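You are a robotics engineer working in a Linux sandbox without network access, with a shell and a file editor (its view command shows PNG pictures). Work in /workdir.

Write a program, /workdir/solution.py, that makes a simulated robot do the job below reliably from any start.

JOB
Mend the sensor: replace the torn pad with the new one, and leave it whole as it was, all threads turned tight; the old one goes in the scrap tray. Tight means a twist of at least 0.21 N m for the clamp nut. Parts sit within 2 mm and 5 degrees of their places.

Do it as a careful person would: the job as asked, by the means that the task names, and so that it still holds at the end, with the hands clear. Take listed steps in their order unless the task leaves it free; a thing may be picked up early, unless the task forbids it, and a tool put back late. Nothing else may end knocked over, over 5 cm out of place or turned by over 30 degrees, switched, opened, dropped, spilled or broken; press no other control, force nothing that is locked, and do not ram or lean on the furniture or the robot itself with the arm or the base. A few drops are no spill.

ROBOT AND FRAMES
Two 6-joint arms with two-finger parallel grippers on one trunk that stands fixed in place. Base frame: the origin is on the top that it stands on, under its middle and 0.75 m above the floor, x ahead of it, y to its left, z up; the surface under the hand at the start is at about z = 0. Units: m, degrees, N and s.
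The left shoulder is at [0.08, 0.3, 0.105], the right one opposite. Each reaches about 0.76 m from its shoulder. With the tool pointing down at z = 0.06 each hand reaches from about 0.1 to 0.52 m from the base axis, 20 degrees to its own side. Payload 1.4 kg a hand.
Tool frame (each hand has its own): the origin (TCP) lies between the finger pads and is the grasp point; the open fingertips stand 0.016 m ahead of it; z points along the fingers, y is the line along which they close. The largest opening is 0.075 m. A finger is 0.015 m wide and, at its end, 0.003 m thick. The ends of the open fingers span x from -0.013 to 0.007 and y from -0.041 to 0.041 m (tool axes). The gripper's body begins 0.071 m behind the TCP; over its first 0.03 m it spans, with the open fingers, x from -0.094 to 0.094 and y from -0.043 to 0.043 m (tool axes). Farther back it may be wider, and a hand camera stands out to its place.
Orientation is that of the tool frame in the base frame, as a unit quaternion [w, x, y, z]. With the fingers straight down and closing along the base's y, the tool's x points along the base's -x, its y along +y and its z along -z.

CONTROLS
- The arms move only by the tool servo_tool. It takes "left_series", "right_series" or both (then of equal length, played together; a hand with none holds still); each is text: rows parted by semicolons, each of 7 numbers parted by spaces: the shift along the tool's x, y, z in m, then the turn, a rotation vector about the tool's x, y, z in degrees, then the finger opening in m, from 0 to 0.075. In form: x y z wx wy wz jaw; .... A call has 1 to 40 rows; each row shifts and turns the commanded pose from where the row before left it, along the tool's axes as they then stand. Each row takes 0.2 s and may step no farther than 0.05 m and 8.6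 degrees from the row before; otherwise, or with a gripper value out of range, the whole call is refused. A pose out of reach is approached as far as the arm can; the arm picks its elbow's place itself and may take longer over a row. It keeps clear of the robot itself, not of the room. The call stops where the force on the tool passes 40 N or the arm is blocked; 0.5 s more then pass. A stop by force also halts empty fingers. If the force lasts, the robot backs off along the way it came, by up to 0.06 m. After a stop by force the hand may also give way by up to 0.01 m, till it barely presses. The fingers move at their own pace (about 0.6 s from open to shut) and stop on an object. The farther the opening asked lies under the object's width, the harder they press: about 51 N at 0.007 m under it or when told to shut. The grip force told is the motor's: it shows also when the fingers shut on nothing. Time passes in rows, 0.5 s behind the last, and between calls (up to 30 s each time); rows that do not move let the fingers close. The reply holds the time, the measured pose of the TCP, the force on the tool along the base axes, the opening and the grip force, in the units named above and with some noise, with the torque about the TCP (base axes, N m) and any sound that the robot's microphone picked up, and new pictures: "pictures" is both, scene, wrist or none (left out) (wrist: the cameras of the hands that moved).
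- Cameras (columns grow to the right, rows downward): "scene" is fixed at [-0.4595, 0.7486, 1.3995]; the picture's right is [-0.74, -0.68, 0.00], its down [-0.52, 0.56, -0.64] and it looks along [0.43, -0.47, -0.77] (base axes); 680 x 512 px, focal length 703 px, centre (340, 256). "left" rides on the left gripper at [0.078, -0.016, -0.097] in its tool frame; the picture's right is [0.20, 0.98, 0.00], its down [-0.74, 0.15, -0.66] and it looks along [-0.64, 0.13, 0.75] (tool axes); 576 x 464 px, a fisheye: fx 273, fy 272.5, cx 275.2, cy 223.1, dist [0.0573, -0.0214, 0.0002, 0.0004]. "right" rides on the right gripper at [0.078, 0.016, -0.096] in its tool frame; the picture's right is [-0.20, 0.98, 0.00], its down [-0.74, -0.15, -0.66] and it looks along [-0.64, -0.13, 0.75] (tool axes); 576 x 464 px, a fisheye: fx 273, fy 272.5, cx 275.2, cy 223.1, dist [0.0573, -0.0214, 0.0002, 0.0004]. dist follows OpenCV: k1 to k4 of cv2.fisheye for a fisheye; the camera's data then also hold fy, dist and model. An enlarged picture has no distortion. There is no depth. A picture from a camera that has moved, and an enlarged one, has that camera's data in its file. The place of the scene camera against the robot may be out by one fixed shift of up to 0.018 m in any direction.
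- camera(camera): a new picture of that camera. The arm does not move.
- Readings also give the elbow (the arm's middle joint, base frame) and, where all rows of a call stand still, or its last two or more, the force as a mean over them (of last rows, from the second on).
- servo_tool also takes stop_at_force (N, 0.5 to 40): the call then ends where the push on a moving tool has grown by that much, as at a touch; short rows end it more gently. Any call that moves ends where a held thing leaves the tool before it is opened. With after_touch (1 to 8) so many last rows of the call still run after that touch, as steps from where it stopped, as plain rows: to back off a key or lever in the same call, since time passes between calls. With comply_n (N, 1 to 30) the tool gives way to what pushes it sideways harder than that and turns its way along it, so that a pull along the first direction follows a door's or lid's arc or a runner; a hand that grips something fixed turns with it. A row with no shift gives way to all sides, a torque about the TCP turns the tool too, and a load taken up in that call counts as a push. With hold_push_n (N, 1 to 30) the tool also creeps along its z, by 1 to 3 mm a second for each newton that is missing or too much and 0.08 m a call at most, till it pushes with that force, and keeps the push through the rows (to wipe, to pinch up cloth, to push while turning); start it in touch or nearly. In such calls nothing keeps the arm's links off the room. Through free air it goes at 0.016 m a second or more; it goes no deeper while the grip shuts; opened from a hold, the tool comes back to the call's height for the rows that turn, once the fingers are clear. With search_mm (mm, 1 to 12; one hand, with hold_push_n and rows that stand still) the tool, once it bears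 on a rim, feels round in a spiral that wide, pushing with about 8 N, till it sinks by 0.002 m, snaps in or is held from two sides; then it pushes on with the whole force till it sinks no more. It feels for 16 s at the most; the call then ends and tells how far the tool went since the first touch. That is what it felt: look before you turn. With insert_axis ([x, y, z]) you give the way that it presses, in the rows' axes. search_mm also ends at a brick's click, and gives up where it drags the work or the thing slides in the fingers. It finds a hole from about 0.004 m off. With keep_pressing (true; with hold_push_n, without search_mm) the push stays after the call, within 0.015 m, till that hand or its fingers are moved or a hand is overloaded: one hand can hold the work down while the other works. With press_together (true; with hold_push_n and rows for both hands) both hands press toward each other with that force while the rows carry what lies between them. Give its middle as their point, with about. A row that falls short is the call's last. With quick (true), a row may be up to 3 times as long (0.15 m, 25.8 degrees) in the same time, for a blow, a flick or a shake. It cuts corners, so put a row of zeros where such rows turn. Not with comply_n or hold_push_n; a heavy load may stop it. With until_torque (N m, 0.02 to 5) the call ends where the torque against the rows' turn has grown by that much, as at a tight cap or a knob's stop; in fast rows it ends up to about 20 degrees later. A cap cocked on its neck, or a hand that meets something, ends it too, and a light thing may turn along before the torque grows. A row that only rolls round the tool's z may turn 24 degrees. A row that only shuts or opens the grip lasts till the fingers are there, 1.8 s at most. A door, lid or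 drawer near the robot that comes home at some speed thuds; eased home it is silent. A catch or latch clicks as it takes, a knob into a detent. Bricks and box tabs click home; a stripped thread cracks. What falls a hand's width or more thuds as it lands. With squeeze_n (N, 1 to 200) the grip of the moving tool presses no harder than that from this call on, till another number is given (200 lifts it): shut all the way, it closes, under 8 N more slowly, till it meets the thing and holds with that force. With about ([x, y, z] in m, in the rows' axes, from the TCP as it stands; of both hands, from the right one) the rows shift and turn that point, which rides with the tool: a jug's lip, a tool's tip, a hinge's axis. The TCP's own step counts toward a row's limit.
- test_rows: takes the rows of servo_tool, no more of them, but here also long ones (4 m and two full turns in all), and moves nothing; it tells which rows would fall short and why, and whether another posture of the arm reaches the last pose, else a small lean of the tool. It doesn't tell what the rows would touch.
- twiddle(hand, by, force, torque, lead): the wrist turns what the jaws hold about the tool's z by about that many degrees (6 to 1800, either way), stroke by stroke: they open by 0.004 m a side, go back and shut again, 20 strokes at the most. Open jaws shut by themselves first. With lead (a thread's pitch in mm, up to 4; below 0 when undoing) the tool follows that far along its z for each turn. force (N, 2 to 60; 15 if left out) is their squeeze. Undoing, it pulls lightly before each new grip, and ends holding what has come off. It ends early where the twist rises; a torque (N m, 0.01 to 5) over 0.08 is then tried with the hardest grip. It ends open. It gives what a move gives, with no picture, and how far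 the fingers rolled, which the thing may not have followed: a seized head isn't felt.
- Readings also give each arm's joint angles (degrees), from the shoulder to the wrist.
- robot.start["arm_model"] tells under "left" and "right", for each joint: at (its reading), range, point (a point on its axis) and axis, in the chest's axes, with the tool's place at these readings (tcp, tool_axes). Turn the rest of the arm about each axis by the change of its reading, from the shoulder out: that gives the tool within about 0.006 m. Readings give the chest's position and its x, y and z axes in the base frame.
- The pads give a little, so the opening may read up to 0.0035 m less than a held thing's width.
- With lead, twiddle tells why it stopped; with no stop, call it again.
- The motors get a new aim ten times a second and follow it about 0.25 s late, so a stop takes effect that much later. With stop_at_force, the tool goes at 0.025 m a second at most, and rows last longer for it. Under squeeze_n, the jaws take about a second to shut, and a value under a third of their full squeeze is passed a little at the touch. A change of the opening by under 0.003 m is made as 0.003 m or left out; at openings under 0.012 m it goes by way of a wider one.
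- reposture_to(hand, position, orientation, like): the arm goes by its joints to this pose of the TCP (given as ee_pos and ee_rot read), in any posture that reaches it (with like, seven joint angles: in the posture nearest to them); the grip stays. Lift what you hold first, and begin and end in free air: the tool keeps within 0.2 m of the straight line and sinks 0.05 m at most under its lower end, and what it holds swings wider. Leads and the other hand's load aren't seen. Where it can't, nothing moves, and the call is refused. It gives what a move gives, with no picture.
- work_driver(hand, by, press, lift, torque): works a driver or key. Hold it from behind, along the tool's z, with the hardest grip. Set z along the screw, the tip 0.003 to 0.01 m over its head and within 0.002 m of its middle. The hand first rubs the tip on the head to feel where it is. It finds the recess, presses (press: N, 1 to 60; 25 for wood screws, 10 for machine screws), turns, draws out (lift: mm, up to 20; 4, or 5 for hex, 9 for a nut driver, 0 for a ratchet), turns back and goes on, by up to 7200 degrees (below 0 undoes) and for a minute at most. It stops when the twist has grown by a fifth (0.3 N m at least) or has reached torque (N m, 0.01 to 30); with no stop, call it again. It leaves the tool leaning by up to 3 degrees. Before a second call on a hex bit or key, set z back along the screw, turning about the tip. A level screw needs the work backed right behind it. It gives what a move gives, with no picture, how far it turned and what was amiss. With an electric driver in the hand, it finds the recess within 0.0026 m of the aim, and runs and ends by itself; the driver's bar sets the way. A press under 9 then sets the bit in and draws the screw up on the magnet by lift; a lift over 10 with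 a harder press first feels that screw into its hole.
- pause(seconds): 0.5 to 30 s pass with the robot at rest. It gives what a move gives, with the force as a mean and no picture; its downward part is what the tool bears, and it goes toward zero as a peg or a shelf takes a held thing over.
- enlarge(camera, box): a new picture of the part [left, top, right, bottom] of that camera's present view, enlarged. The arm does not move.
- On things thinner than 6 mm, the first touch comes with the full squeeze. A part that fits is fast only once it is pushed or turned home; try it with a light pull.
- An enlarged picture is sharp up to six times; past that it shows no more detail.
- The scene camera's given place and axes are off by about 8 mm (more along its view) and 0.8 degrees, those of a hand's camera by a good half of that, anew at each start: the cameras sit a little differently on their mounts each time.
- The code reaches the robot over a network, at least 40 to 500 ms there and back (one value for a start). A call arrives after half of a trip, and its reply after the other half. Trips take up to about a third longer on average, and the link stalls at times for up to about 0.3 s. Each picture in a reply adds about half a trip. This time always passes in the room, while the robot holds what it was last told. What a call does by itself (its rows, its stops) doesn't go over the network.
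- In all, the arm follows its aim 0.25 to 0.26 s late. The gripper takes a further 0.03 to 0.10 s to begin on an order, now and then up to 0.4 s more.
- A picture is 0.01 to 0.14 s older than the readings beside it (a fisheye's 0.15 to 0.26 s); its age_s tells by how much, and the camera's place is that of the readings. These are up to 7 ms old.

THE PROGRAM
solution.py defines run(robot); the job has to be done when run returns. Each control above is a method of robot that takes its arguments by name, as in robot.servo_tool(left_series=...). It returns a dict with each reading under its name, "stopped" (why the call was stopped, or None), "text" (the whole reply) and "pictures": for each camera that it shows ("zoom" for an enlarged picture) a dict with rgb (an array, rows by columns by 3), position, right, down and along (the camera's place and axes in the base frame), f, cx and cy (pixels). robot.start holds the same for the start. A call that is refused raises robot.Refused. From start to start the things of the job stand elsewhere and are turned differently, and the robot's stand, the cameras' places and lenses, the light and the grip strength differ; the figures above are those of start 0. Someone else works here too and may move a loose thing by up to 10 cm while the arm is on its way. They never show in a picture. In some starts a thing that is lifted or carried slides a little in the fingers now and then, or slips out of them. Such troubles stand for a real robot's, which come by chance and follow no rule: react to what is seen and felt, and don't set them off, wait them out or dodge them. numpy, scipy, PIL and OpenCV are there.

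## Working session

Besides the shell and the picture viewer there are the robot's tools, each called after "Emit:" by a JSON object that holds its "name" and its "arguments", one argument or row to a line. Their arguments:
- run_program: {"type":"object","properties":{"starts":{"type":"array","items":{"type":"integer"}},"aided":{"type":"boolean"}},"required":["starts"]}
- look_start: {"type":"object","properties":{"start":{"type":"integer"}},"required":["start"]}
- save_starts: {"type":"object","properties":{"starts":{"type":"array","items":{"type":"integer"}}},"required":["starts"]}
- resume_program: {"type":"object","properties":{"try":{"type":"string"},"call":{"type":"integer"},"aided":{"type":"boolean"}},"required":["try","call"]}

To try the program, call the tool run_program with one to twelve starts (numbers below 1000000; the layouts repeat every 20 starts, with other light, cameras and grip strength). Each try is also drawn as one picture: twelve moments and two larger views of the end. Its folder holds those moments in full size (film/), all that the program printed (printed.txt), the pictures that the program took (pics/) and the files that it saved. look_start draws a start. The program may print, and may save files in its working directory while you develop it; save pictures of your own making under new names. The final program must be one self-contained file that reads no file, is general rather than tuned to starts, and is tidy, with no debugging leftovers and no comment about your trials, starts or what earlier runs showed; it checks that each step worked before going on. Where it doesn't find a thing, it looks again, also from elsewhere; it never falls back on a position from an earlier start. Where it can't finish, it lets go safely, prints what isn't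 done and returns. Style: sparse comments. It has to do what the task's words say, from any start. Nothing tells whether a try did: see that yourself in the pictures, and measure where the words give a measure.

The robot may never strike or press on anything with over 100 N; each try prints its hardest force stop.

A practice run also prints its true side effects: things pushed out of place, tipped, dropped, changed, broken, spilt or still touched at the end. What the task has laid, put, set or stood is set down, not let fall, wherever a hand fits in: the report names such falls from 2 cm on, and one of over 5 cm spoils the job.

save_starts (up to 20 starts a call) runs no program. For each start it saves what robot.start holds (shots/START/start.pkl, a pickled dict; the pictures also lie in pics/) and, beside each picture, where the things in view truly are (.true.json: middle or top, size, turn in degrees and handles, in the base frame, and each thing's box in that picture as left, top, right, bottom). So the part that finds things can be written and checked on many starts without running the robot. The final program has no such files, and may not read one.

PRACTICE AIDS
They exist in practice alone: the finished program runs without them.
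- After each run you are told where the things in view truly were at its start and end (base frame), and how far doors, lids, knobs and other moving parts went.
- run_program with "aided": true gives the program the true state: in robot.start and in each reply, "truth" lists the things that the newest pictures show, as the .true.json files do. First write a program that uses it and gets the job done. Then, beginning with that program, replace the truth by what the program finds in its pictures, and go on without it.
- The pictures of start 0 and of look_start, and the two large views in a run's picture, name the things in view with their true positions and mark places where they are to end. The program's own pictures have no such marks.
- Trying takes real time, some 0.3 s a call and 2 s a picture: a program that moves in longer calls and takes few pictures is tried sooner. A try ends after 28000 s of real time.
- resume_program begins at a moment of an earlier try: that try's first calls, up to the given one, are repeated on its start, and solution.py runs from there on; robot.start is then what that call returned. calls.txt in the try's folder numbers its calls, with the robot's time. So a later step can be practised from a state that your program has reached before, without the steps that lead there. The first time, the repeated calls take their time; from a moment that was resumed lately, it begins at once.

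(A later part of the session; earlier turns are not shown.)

View /workdir/dev/m0.png

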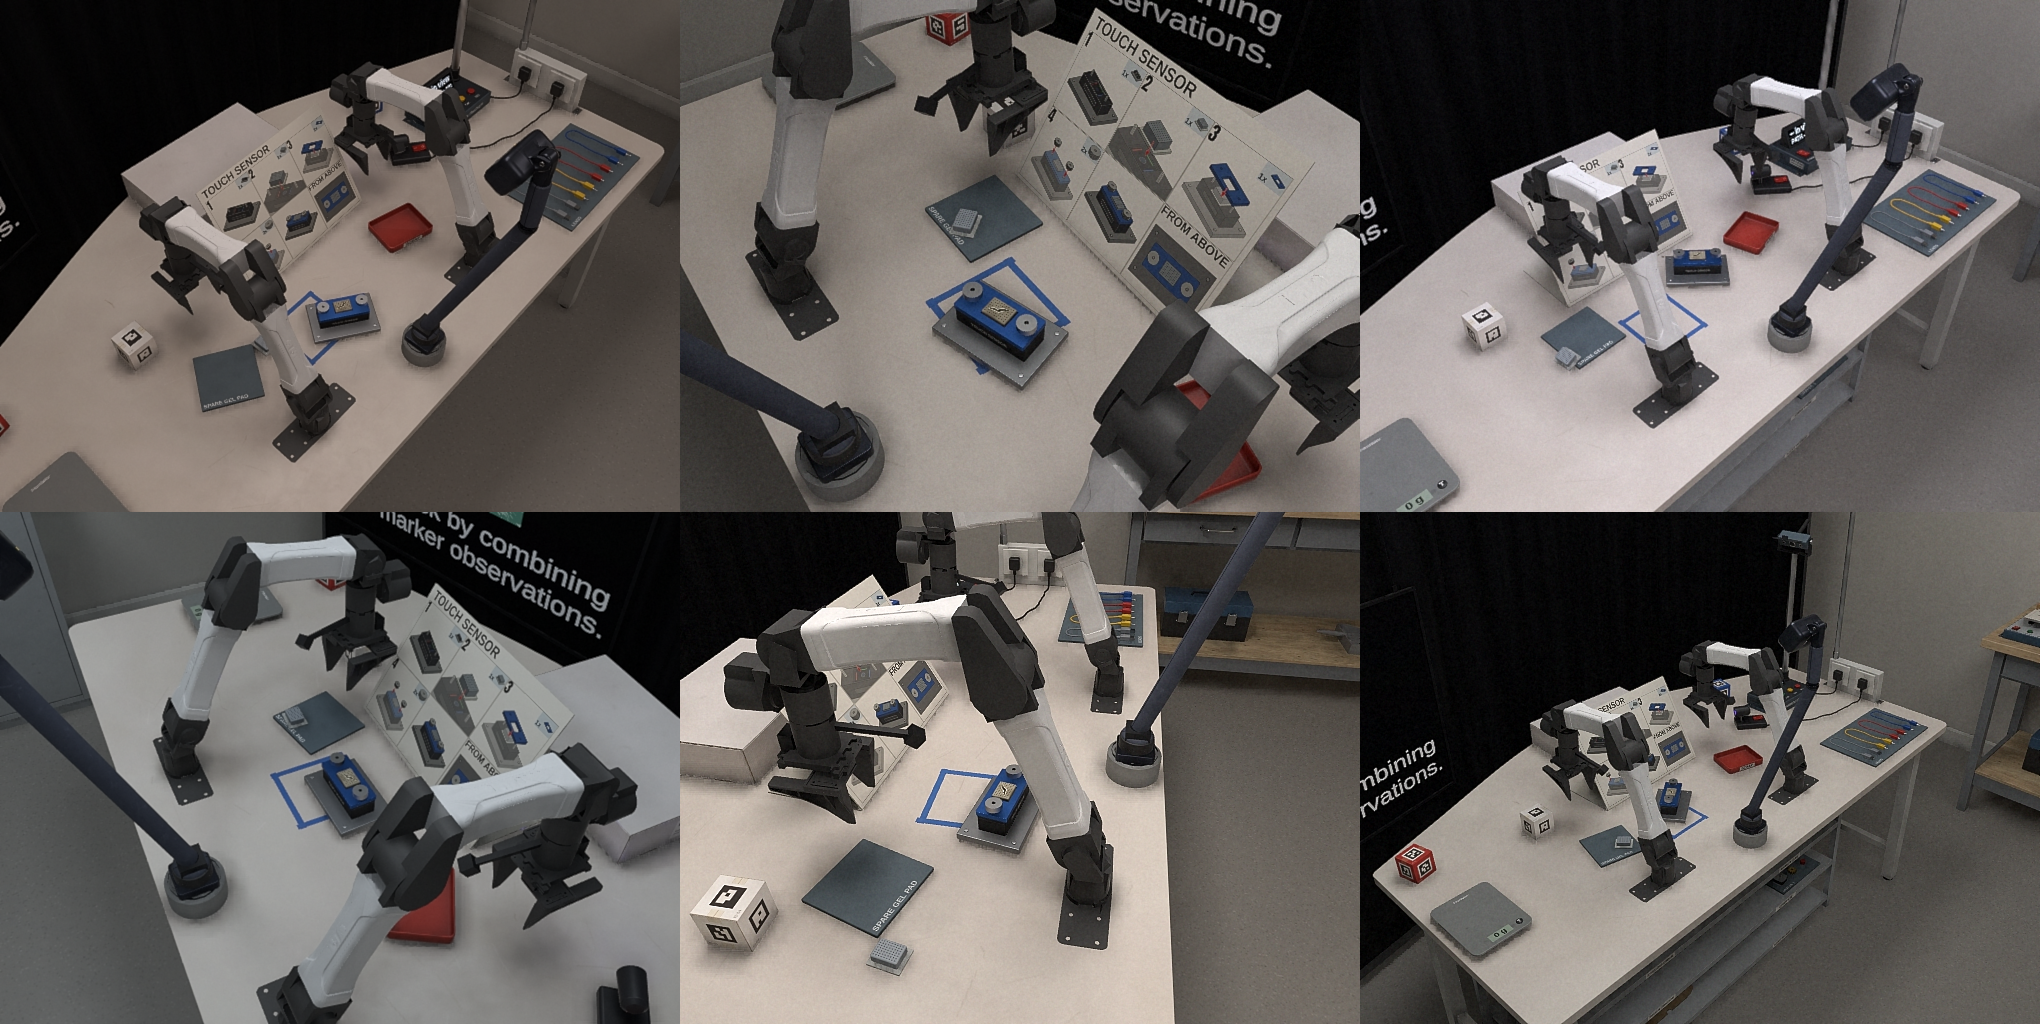

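View /workdir/dev/m1.png

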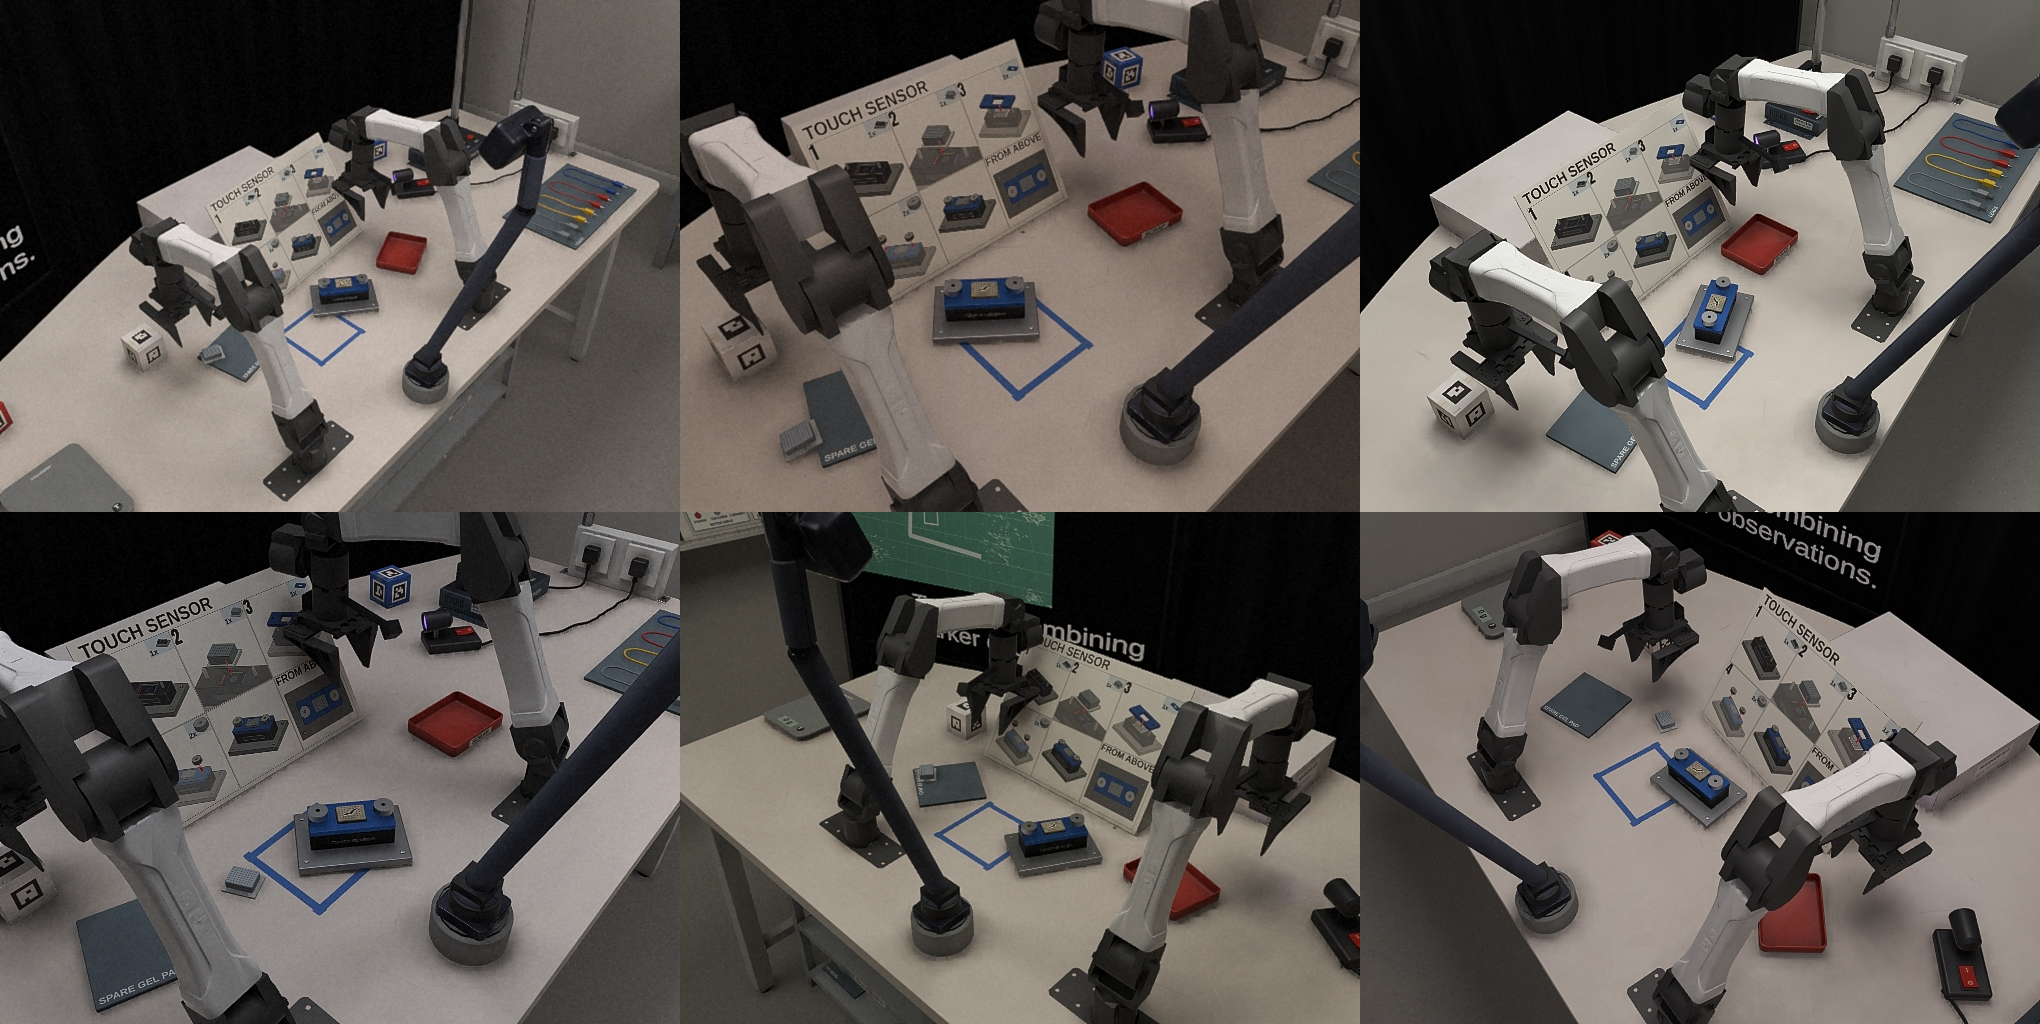

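```bash
cd /workdir; cat > solution.py <<'E'
def run(robot):
    for box in ([350,10,640,300],[380,40,520,170],[430,70,570,200],[490,130,630,260],[350,100,460,230],[240,260,400,400],[260,195,320,245],[290,285,350,335]):
        r=robot.enlarge(camera='scene',box=box)
        print(r['text'], {k:(v if k!='rgb' else v.shape) for k,v in r['pictures']['zoom'].items()})
    r=robot.enlarge(camera='right',box=[320,110,500,260])
    print(r['text'], {k:(v if k!='rgb' else v.shape) for k,v in r['pictures']['zoom'].items()})
    print([x for x in dir(robot) if not x.startswith('_')])
E
```

```text
(no output)
```

Emit:
{"name": "run_program", "arguments": {
  "starts": [1],
  "aided": true
}}

```text
start 1: the program ran to its end; ended at 1 s after 9 calls; force stops 0; side effects: none; picture: runs/002_start1/film.png
truly, at the start (base frame, m): touch sensor middle [0.265, 0.044, 0.032], turned -73.0 degrees; pad middle [0.337, 0.244, 0.017], turned 40.0 degrees; clamp frame middle [0.265, 0.044, 0.052], turned -73.0 degrees; clamp nut middle [0.252, 0.087, 0.063], turned -73.0 degrees; clamp nut middle [0.279, 0.0, 0.063], turned -73.0 degrees; torn pad middle [0.265, 0.044, 0.052], turned -73.0 degrees; scrap top [0.369, -0.233, 0.004], turned -106.0 degrees; kitting board middle [0.373, 0.248, 0.004], turned -90.0 degrees; scrap tray middle [0.369, -0.233, 0.013], turned -106.0 degrees; small white box middle [0.531, 0.401, 0.034], turned -90.0 degrees; leaflet middle [0.565, 0.089, 0.133], turned -91.0 degrees; violet test lamp middle [0.486, -0.536, 0.042], turned 142.0 degrees; test lamp switch middle [0.467, -0.561, 0.03], turned to 7.0 degrees (shut -7.0, open 7.0); tracker power switch middle [0.495, -0.7, 0.051], turned to -7.0 degrees (shut -7.0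, open 7.0); mailer box lid middle [0.79, -0.097, 0.075], turned to -0.0 degrees (shut 0.0, open 125.0)
truly, at the end (base frame, m): touch sensor middle [0.265, 0.044, 0.032], turned -73.0 degrees; pad middle [0.337, 0.244, 0.017], turned 40.0 degrees; clamp frame middle [0.265, 0.044, 0.052], turned -73.0 degrees; clamp nut middle [0.252, 0.087, 0.063], turned -73.0 degrees; clamp nut middle [0.279, 0.0, 0.063], turned -73.0 degrees; torn pad middle [0.265, 0.044, 0.052], turned -73.0 degrees; scrap top [0.369, -0.233, 0.004], turned -106.0 degrees; kitting board middle [0.373, 0.248, 0.004], turned -90.0 degrees; scrap tray middle [0.369, -0.233, 0.013], turned -106.0 degrees; small white box middle [0.531, 0.401, 0.034], turned -90.0 degrees; leaflet middle [0.565, 0.089, 0.133], turned -91.0 degrees; violet test lamp middle [0.486, -0.536, 0.042], turned 142.0 degrees; test lamp switch middle [0.467, -0.561, 0.03], turned to 7.0 degrees (shut -7.0, open 7.0); tracker power switch middle [0.495, -0.7, 0.051], turned to -7.0 degrees (shut -7.0, open 7.0); mailer box lid middle [0.79, -0.097, 0.075], turned to -0.0 degrees (shut 0.0, open 125.0)
truly, parts that move: test lamp switch turns from -7 (shut) to 7 (open) degrees: 7 at the start, 7 to 7 on the way, 7 at the end; tracker power switch turns from -7 (shut) to 7 (open) degrees: -7 at the start, -7 to -7 on the way, -7 at the end; mailer box lid turns from 0 (shut) to 125 (open) degrees: -0 at the start, -0 to -0 on the way, -0 at the end
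': 0.047, 'rgb': (512, 680, 3)}
3.94 times; it has an f, cx and cy of its own {'position': array([-0.051 , -0.4306,  0.841 ]), 'right': array([ 0.8115, -0.5844,  0.    ]), 'down': array([-0.449 , -0.6234, -0.6402]), 'along': array([ 0.3741,  0.5195, -0.7682]), 'f': 2770.1, 'cx': -93.2, 'cy': 850.7, 'age_s': 0.038, 'rgb': (512, 680, 3)}
3.94 times; it has an f, cx and cy of its own {'position': array([-0.051 , -0.4306,  0.841 ]), 'right': array([ 0.8115, -0.5844,  0.    ]), 'down': array([-0.449 , -0.6234, -0.6402]), 'along': array([ 0.3741,  0.5195, -0.7682]), 'f': 2770.1, 'cx': -290.2, 'cy': 732.6, 'age_s': 0.038, 'rgb': (512, 680, 3)}
3.94 times; it has an f, cx and cy of its own {'position': array([-0.051 , -0.4306,  0.841 ]), 'right': array([ 0.8115, -0.5844,  0.    ]), 'down': array([-0.449 , -0.6234, -0.6402]), 'along': array([ 0.3741,  0.5195, -0.7682]), 'f': 2770.1, 'cx': -526.5, 'cy': 496.2, 'age_s': 0.038, 'rgb': (512, 680, 3)}
3.94 times; it has an f, cx and cy of its own {'position': array([-0.051 , -0.4306,  0.841 ]), 'right': array([ 0.8115, -0.5844,  0.    ]), 'down': array([-0.449 , -0.6234, -0.6402]), 'along': array([ 0.3741,  0.5195, -0.7682]), 'f': 2770.1, 'cx': 84.0, 'cy': 614.4, 'age_s': 0.029, 'rgb': (512, 680, 3)}
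3.66 times; it has an f, cx and cy of its own {'position': array([-0.051 , -0.4306,  0.841 ]), 'right': array([ 0.8115, -0.5844,  0.    ]), 'down': array([-0.449 , -0.6234, -0.6402]), 'along': array([ 0.3741,  0.5195, -0.7682]), 'f': 2572.3, 'cx': 413.1, 'cy': -14.6, 'age_s': 0.029, 'rgb': (512, 680, 3)}
10.24 times; it has an f, cx and cy of its own {'position': array([-0.051 , -0.4306,  0.841 ]), 'right': array([ 0.8115, -0.5844,  0.    ]), 'down': array([-0.449 , -0.6234, -0.6402]), 'along': array([ 0.3741,  0.5195, -0.7682]), 'f': 7202.3, 'cx': 852.0, 'cy': 624.6, 'age_s': 0.03, 'rgb': (512, 680, 3)}
10.24 times; it has an f, cx and cy of its own {'position': array([-0.051 , -0.4306,  0.841 ]), 'right': array([ 0.8115, -0.5844,  0.    ]), 'down': array([-0.449 , -0.6234, -0.6402]), 'along': array([ 0.3741,  0.5195, -0.7682]), 'f': 7202.3, 'cx': 544.8, 'cy': -297.0, 'age_s': 0.03, 'rgb': (512, 680, 3)}
2.24 times; it has an f, cx and cy of its own {'position': array([ 0.3209, -0.2797,  0.2271]), 'right': array([0.2091, 0.9778, 0.0119]), 'down': array([ 0.7323, -0.1646,  0.6608]), 'along': array([ 0.6481, -0.1295, -0.7505]), 'f': 610.5, 'cx': -101.7, 'cy': 406.4, 'age_s': 0.188, 'rgb': (576, 576, 3)}
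['Refused', 'start']
```

```bash
cd /workdir; ls -R runs | head -60; cat runs/002_start1/calls.txt; cd runs/002_start1/pics; python3 -c "
from PIL import Image
import glob
f=sorted(glob.glob('*zoom*.png'));print(f)
im=Image.new('RGB',(680*3,512*3))
for i,x in enumerate(f): im.paste(Image.open(x),(680*(i%3),512*(i//3)))
im.save('/workdir/dev/z.png')"
```

```text
runs:
002_start1

runs/002_start1:
calls.txt
film
film.png
pics
printed.txt
solution.py

runs/002_start1/film:
00_0s.png
01_0s.png
02_0s.png
03_0s.png
04_0s.png
05_0s.png
06_1s.png
07_1s.png
08_1s.png
09_1s.png
10_1s.png
11_1s.png

runs/002_start1/pics:
000_left.json
000_left.png
000_right.json
000_right.png
000_scene.json
000_scene.png
001_zoom.json
001_zoom.png
002_zoom.json
002_zoom.png
003_zoom.json
003_zoom.png
004_zoom.json
004_zoom.png
005_zoom.json
005_zoom.png
006_zoom.json
006_zoom.png
007_zoom.json
007_zoom.png
008_zoom.json
008_zoom.png
009_zoom.json
009_zoom.png
1 0.1 s enlarge
2 0.2 s enlarge
3 0.3 s enlarge
4 0.4 s enlarge
5 0.5 s enlarge
6 0.6 s enlarge
7 0.7 s enlarge
8 0.8 s enlarge
9 0.9 s enlarge
['001_zoom.png', '002_zoom.png', '003_zoom.png', '004_zoom.png', '005_zoom.png', '006_zoom.png', '007_zoom.png', '008_zoom.png', '009_zoom.png']
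```

View /workdir/dev/z.png

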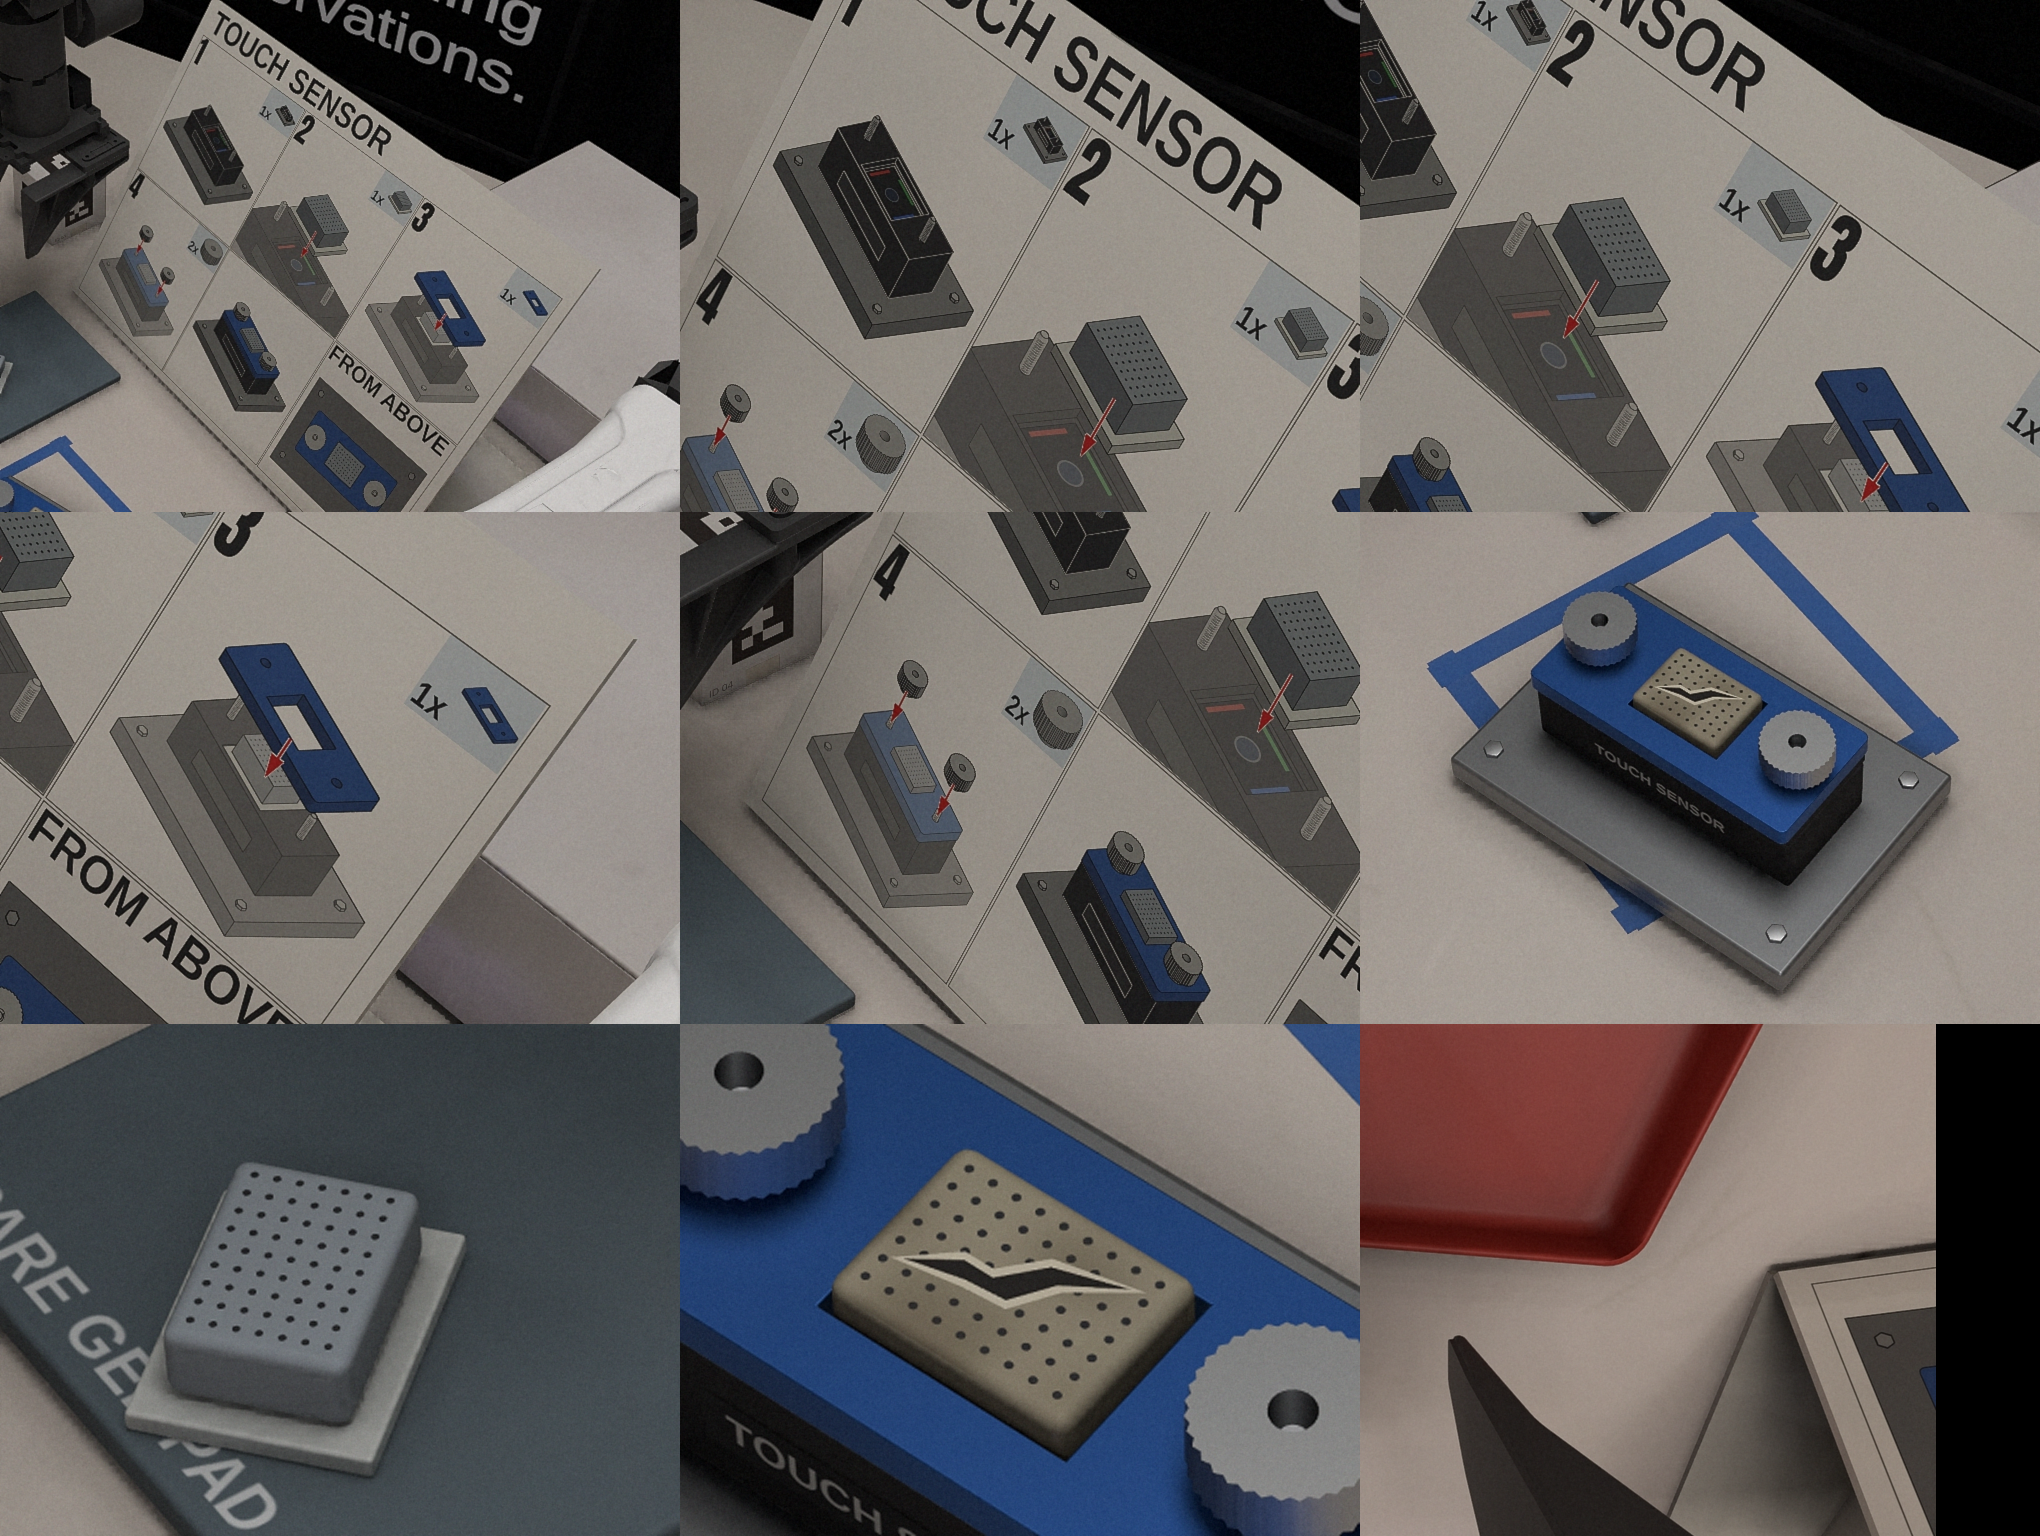

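```bash
cd /workdir; cat > solution.py <<'E'
import numpy as np, os, pickle
from scipy.spatial.transform import Rotation as Rot
np.set_printoptions(precision=4,suppress=True,linewidth=160)
def pose(r,h):
    q=r[h+'_ee_rot']; return np.array(r[h+'_ee_pos']),Rot.from_quat([q[1],q[2],q[3],q[0]])
def down(yaw): return Rot.from_euler('z',yaw,degrees=True)*Rot.from_matrix(np.diag([-1.,1,-1]))
class Arm:
    def __init__(s,robot,h):
        s.robot,s.h=robot,h; s.p,s.R=pose(robot.start,h); s.jaw=0.075
    def go(s,p,R,step=0.02,hold=0,jaw=None,**kw):
        if jaw is not None: s.jaw=jaw
        p=np.array(p,float); rv=(s.R.inv()*R).as_rotvec()
        n=max(1,int(np.ceil(max(np.linalg.norm(p-s.p)/step,np.degrees(np.linalg.norm(rv))/6))))
        rows=[];Rc=s.R
        for i in range(n):
            rows.append([*Rc.inv().apply((p-s.p)/n),*np.degrees(rv/n),s.jaw]); Rc=Rc*Rot.from_rotvec(rv/n)
        rows+=[[0]*6+[s.jaw]]*hold
        r=s.robot.servo_tool(**{s.h+'_series':';'.join(' '.join('%.6f'%v for v in x) for x in rows)},**kw)
        s.p,s.R=p,R
        pm,Rm=pose(r,s.h)
        print('t%.1f'%r['clock'],'cmd',p,'err',(pm-p)*1000,np.degrees((Rm*R.inv()).as_rotvec()).round(2),'F',r[s.h+'_contact_force'],r[s.h+'_joint angles'],r['stopped'])
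        return r
def run(robot):
    print(os.getcwd(),os.listdir('.'),os.path.exists('/workdir/dev'))
    a=Arm(robot,'left')
    r=a.go(a.p,a.R); print(r['text'])
    a.go(a.p,a.R)
    a.go([0.33,0.2,0.14],down(-30))
    r=a.go([0.265,0.044,0.13],down(-73),pictures='both'); print(r['text']); print(r.keys())
    for i in range(3): a.go(a.p,a.R)
    a.go(a.p,a.R,hold=10)
    for d in ([1,0,0],[-1,0,0],[0,1,0],[0,-1,0],[0,0,1],[0,0,-1]):
        for i in range(8): a.go(a.p+np.array(d)*0.001,a.R)
    robot.enlarge(camera='left',box=[150,60,400,310])
    a.go(a.p,a.R,jaw=0.03,hold=4,pictures='wrist')
    robot.enlarge(camera='left',box=[150,60,400,310])
    a.go(a.p,a.R,jaw=0.0,hold=4,pictures='wrist')
    robot.enlarge(camera='left',box=[150,60,400,310])
E
```

```text
(no output)
```

Emit:
{"name": "run_program", "arguments": {
  "starts": [1],
  "aided": true
}}

```text
start 1: the program ran to its end; ended at 52 s after 61 calls; force stops 0; side effects: none; picture: runs/003_start1/film.png
truly, at the start (base frame, m): touch sensor middle [0.265, 0.044, 0.032], turned -73.0 degrees; pad middle [0.337, 0.244, 0.017], turned 40.0 degrees; clamp frame middle [0.265, 0.044, 0.052], turned -73.0 degrees; clamp nut middle [0.252, 0.087, 0.063], turned -73.0 degrees; clamp nut middle [0.279, 0.0, 0.063], turned -73.0 degrees; torn pad middle [0.265, 0.044, 0.052], turned -73.0 degrees; scrap top [0.369, -0.233, 0.004], turned -106.0 degrees; kitting board middle [0.373, 0.248, 0.004], turned -90.0 degrees; scrap tray middle [0.369, -0.233, 0.013], turned -106.0 degrees; small white box middle [0.531, 0.401, 0.034], turned -90.0 degrees; leaflet middle [0.565, 0.089, 0.133], turned -91.0 degrees; violet test lamp middle [0.486, -0.536, 0.042], turned 142.0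 degrees; test lamp switch middle [0.467, -0.561, 0.03], turned to 7.0 degrees (shut -7.0, open 7.0); tracker power switch middle [0.495, -0.7, 0.051], turned to -7.0 degrees (shut -7.0, open 7.0); mailer box lid middle [0.79, -0.097, 0.075], turned to -0.0 degrees (shut 0.0, open 125.0)
truly, at the end (base frame, m): touch sensor middle [0.265, 0.044, 0.032], turned -73.0 degrees; pad middle [0.337, 0.244, 0.017], turned 40.0 degrees; clamp frame middle [0.265, 0.044, 0.052], turned -73.0 degrees; clamp nut middle [0.252, 0.087, 0.063], turned -73.0 degrees; clamp nut middle [0.279, 0.0, 0.063], turned -73.0 degrees; torn pad middle [0.265, 0.044, 0.052], turned -73.0 degrees; scrap top [0.369, -0.233, 0.004], turned -106.0 degrees; scrap tray middle [0.369, -0.233, 0.013], turned -106.0 degrees; kitting board middle [0.373, 0.248, 0.004], turned -90.0 degrees; violet test lamp middle [0.486, -0.536, 0.042], turned 142.0 degrees; test lamp switch middle [0.467, -0.561, 0.03], turned to 7.0 degrees (shut -7.0, open 7.0); leaflet middle [0.565, 0.089, 0.133], turned -91.0 degrees; tracker power switch middle [0.495, -0.7, 0.051], turned to -7.0 degrees (shut -7.0, open 7.0); mailer box lid middle [0.79, -0.097, 0.075], turned to -0.0 degrees (shut 0.0, open 125.0)
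truly, parts that move: test lamp switch turns from -7 (shut) to 7 (open) degrees: 7 at the start, 7 to 7 on the way, 7 at the end; tracker power switch turns from -7 (shut) to 7 (open) degrees: -7 at the start, -7 to -7 on the way, -7 at the end; mailer box lid turns from 0 (shut) to 125 (open) degrees: -0 at the start, -0 to -0 on the way, -0 at the end
7] None
t36.3 cmd [0.265 0.044 0.131] err [ 0.4 -1.   1.3] [-0.6   0.16 -0.42] F [-2.8, 5.4, -2.8] [53.7, 21.7, 0.0, 77.0, 81.0, 89.6, -19.7] None
t37.0 cmd [0.265 0.044 0.132] err [ 0.2 -0.9  0.3] [-0.44  0.18 -0.42] F [-3.1, 5.4, -2.3] [53.7, 21.7, 0.0, 76.9, 81.1, 89.6, -19.7] None
t37.8 cmd [0.265 0.044 0.133] err [ 0.  -0.4  0.5] [-0.37  0.27 -0.42] F [-1.8, 3.8, -2.7] [53.7, 21.7, 0.0, 76.8, 81.4, 89.6, -19.7] None
t38.6 cmd [0.265 0.044 0.134] err [-0.3  0.1 -0.2] [-0.3   0.36 -0.42] F [-1.8, 2.0, -2.2] [53.7, 21.6, 0.0, 76.7, 81.5, 89.6, -19.7] None
t39.3 cmd [0.265 0.044 0.135] err [-0.1 -0.5  0.6] [-0.37  0.27 -0.42] F [-1.7, 3.4, -1.9] [53.7, 21.7, 0.0, 76.2, 81.9, 89.6, -19.7] None
t40.1 cmd [0.265 0.044 0.136] err [-0.7 -0.4  0.1] [-0.37  0.27 -0.42] F [-1.5, 3.3, -2.1] [53.8, 21.7, 0.0, 76.2, 82.1, 89.6, -19.6] None
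t40.9 cmd [0.265 0.044 0.137] err [-0.1 -0.6  0.8] [-0.44  0.18 -0.42] F [-3.1, 4.2, -3.0] [53.8, 21.7, 0.0, 75.7, 82.4, 89.6, -19.6] None
t41.6 cmd [0.265 0.044 0.138] err [ 0.  -1.5  1.1] [-0.6   0.16 -0.42] F [-2.7, 4.3, -2.6] [53.8, 21.9, 0.0, 75.1, 82.6, 89.6, -19.6] None
t42.4 cmd [0.265 0.044 0.137] err [ 0.1 -1.2  2. ] [-0.6   0.16 -0.42] F [0.4, -0.7, 1.8] [53.8, 21.9, 0.0, 75.2, 82.6, 89.6, -19.6] None
t43.1 cmd [0.265 0.044 0.136] err [-0.6  0.1  1.4] [-0.14  0.39 -0.42] F [1.2, -0.6, 1.8] [53.8, 21.8, 0.0, 75.6, 82.6, 89.6, -19.6] None
t43.9 cmd [0.265 0.044 0.135] err [-1.3  0.3  1.9] [-0.16  0.55 -0.42] F [1.1, -0.8, 1.5] [53.8, 21.8, 0.0, 75.8, 82.6, 89.6, -19.6] None
t44.6 cmd [0.265 0.044 0.134] err [-1.4  0.3  1.4] [-0.07  0.48 -0.42] F [2.4, -1.2, 2.4] [53.8, 21.8, 0.0, 76.1, 82.3, 89.6, -19.6] None
t45.4 cmd [0.265 0.044 0.133] err [-1.2  0.8  0.5] [ 0.09  0.5  -0.33] F [1.8, -1.4, 1.6] [53.7, 21.8, 0.0, 76.6, 81.9, 89.6, -19.6] None
t46.2 cmd [0.265 0.044 0.132] err [-1.7  1.   0.3] [ 0.06  0.66 -0.42] F [3.2, -4.5, 1.8] [53.8, 21.8, 0.0, 77.0, 81.7, 89.6, -19.6] None
t46.9 cmd [0.265 0.044 0.131] err [-1.9  1.  -0.3] [ 0.22  0.69 -0.42] F [3.3, -2.3, 2.6] [53.8, 21.8, 0.0, 77.3, 81.4, 89.6, -19.6] None
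t47.7 cmd [0.265 0.044 0.13 ] err [-1.2  1.5  0.5] [ 0.06  0.67 -0.33] F [0.7, -0.8, 1.0] [53.7, 21.8, 0.0, 77.3, 81.4, 89.6, -19.6] None
t49.5 cmd [0.265 0.044 0.13 ] err [-1.5  1.1  0. ] [ 0.06  0.67 -0.33] F [2.4, -4.3, 1.9] [53.7, 21.7, 0.0, 77.5, 81.2, 89.5, -19.6] None
t51.5 cmd [0.265 0.044 0.13 ] err [-1.4  1.1 -0.9] [ 0.06  0.67 -0.33] F [2.7, -3.9, 1.2] [53.8, 21.7, 0.0, 77.8, 81.0, 89.5, -19.6] None
```

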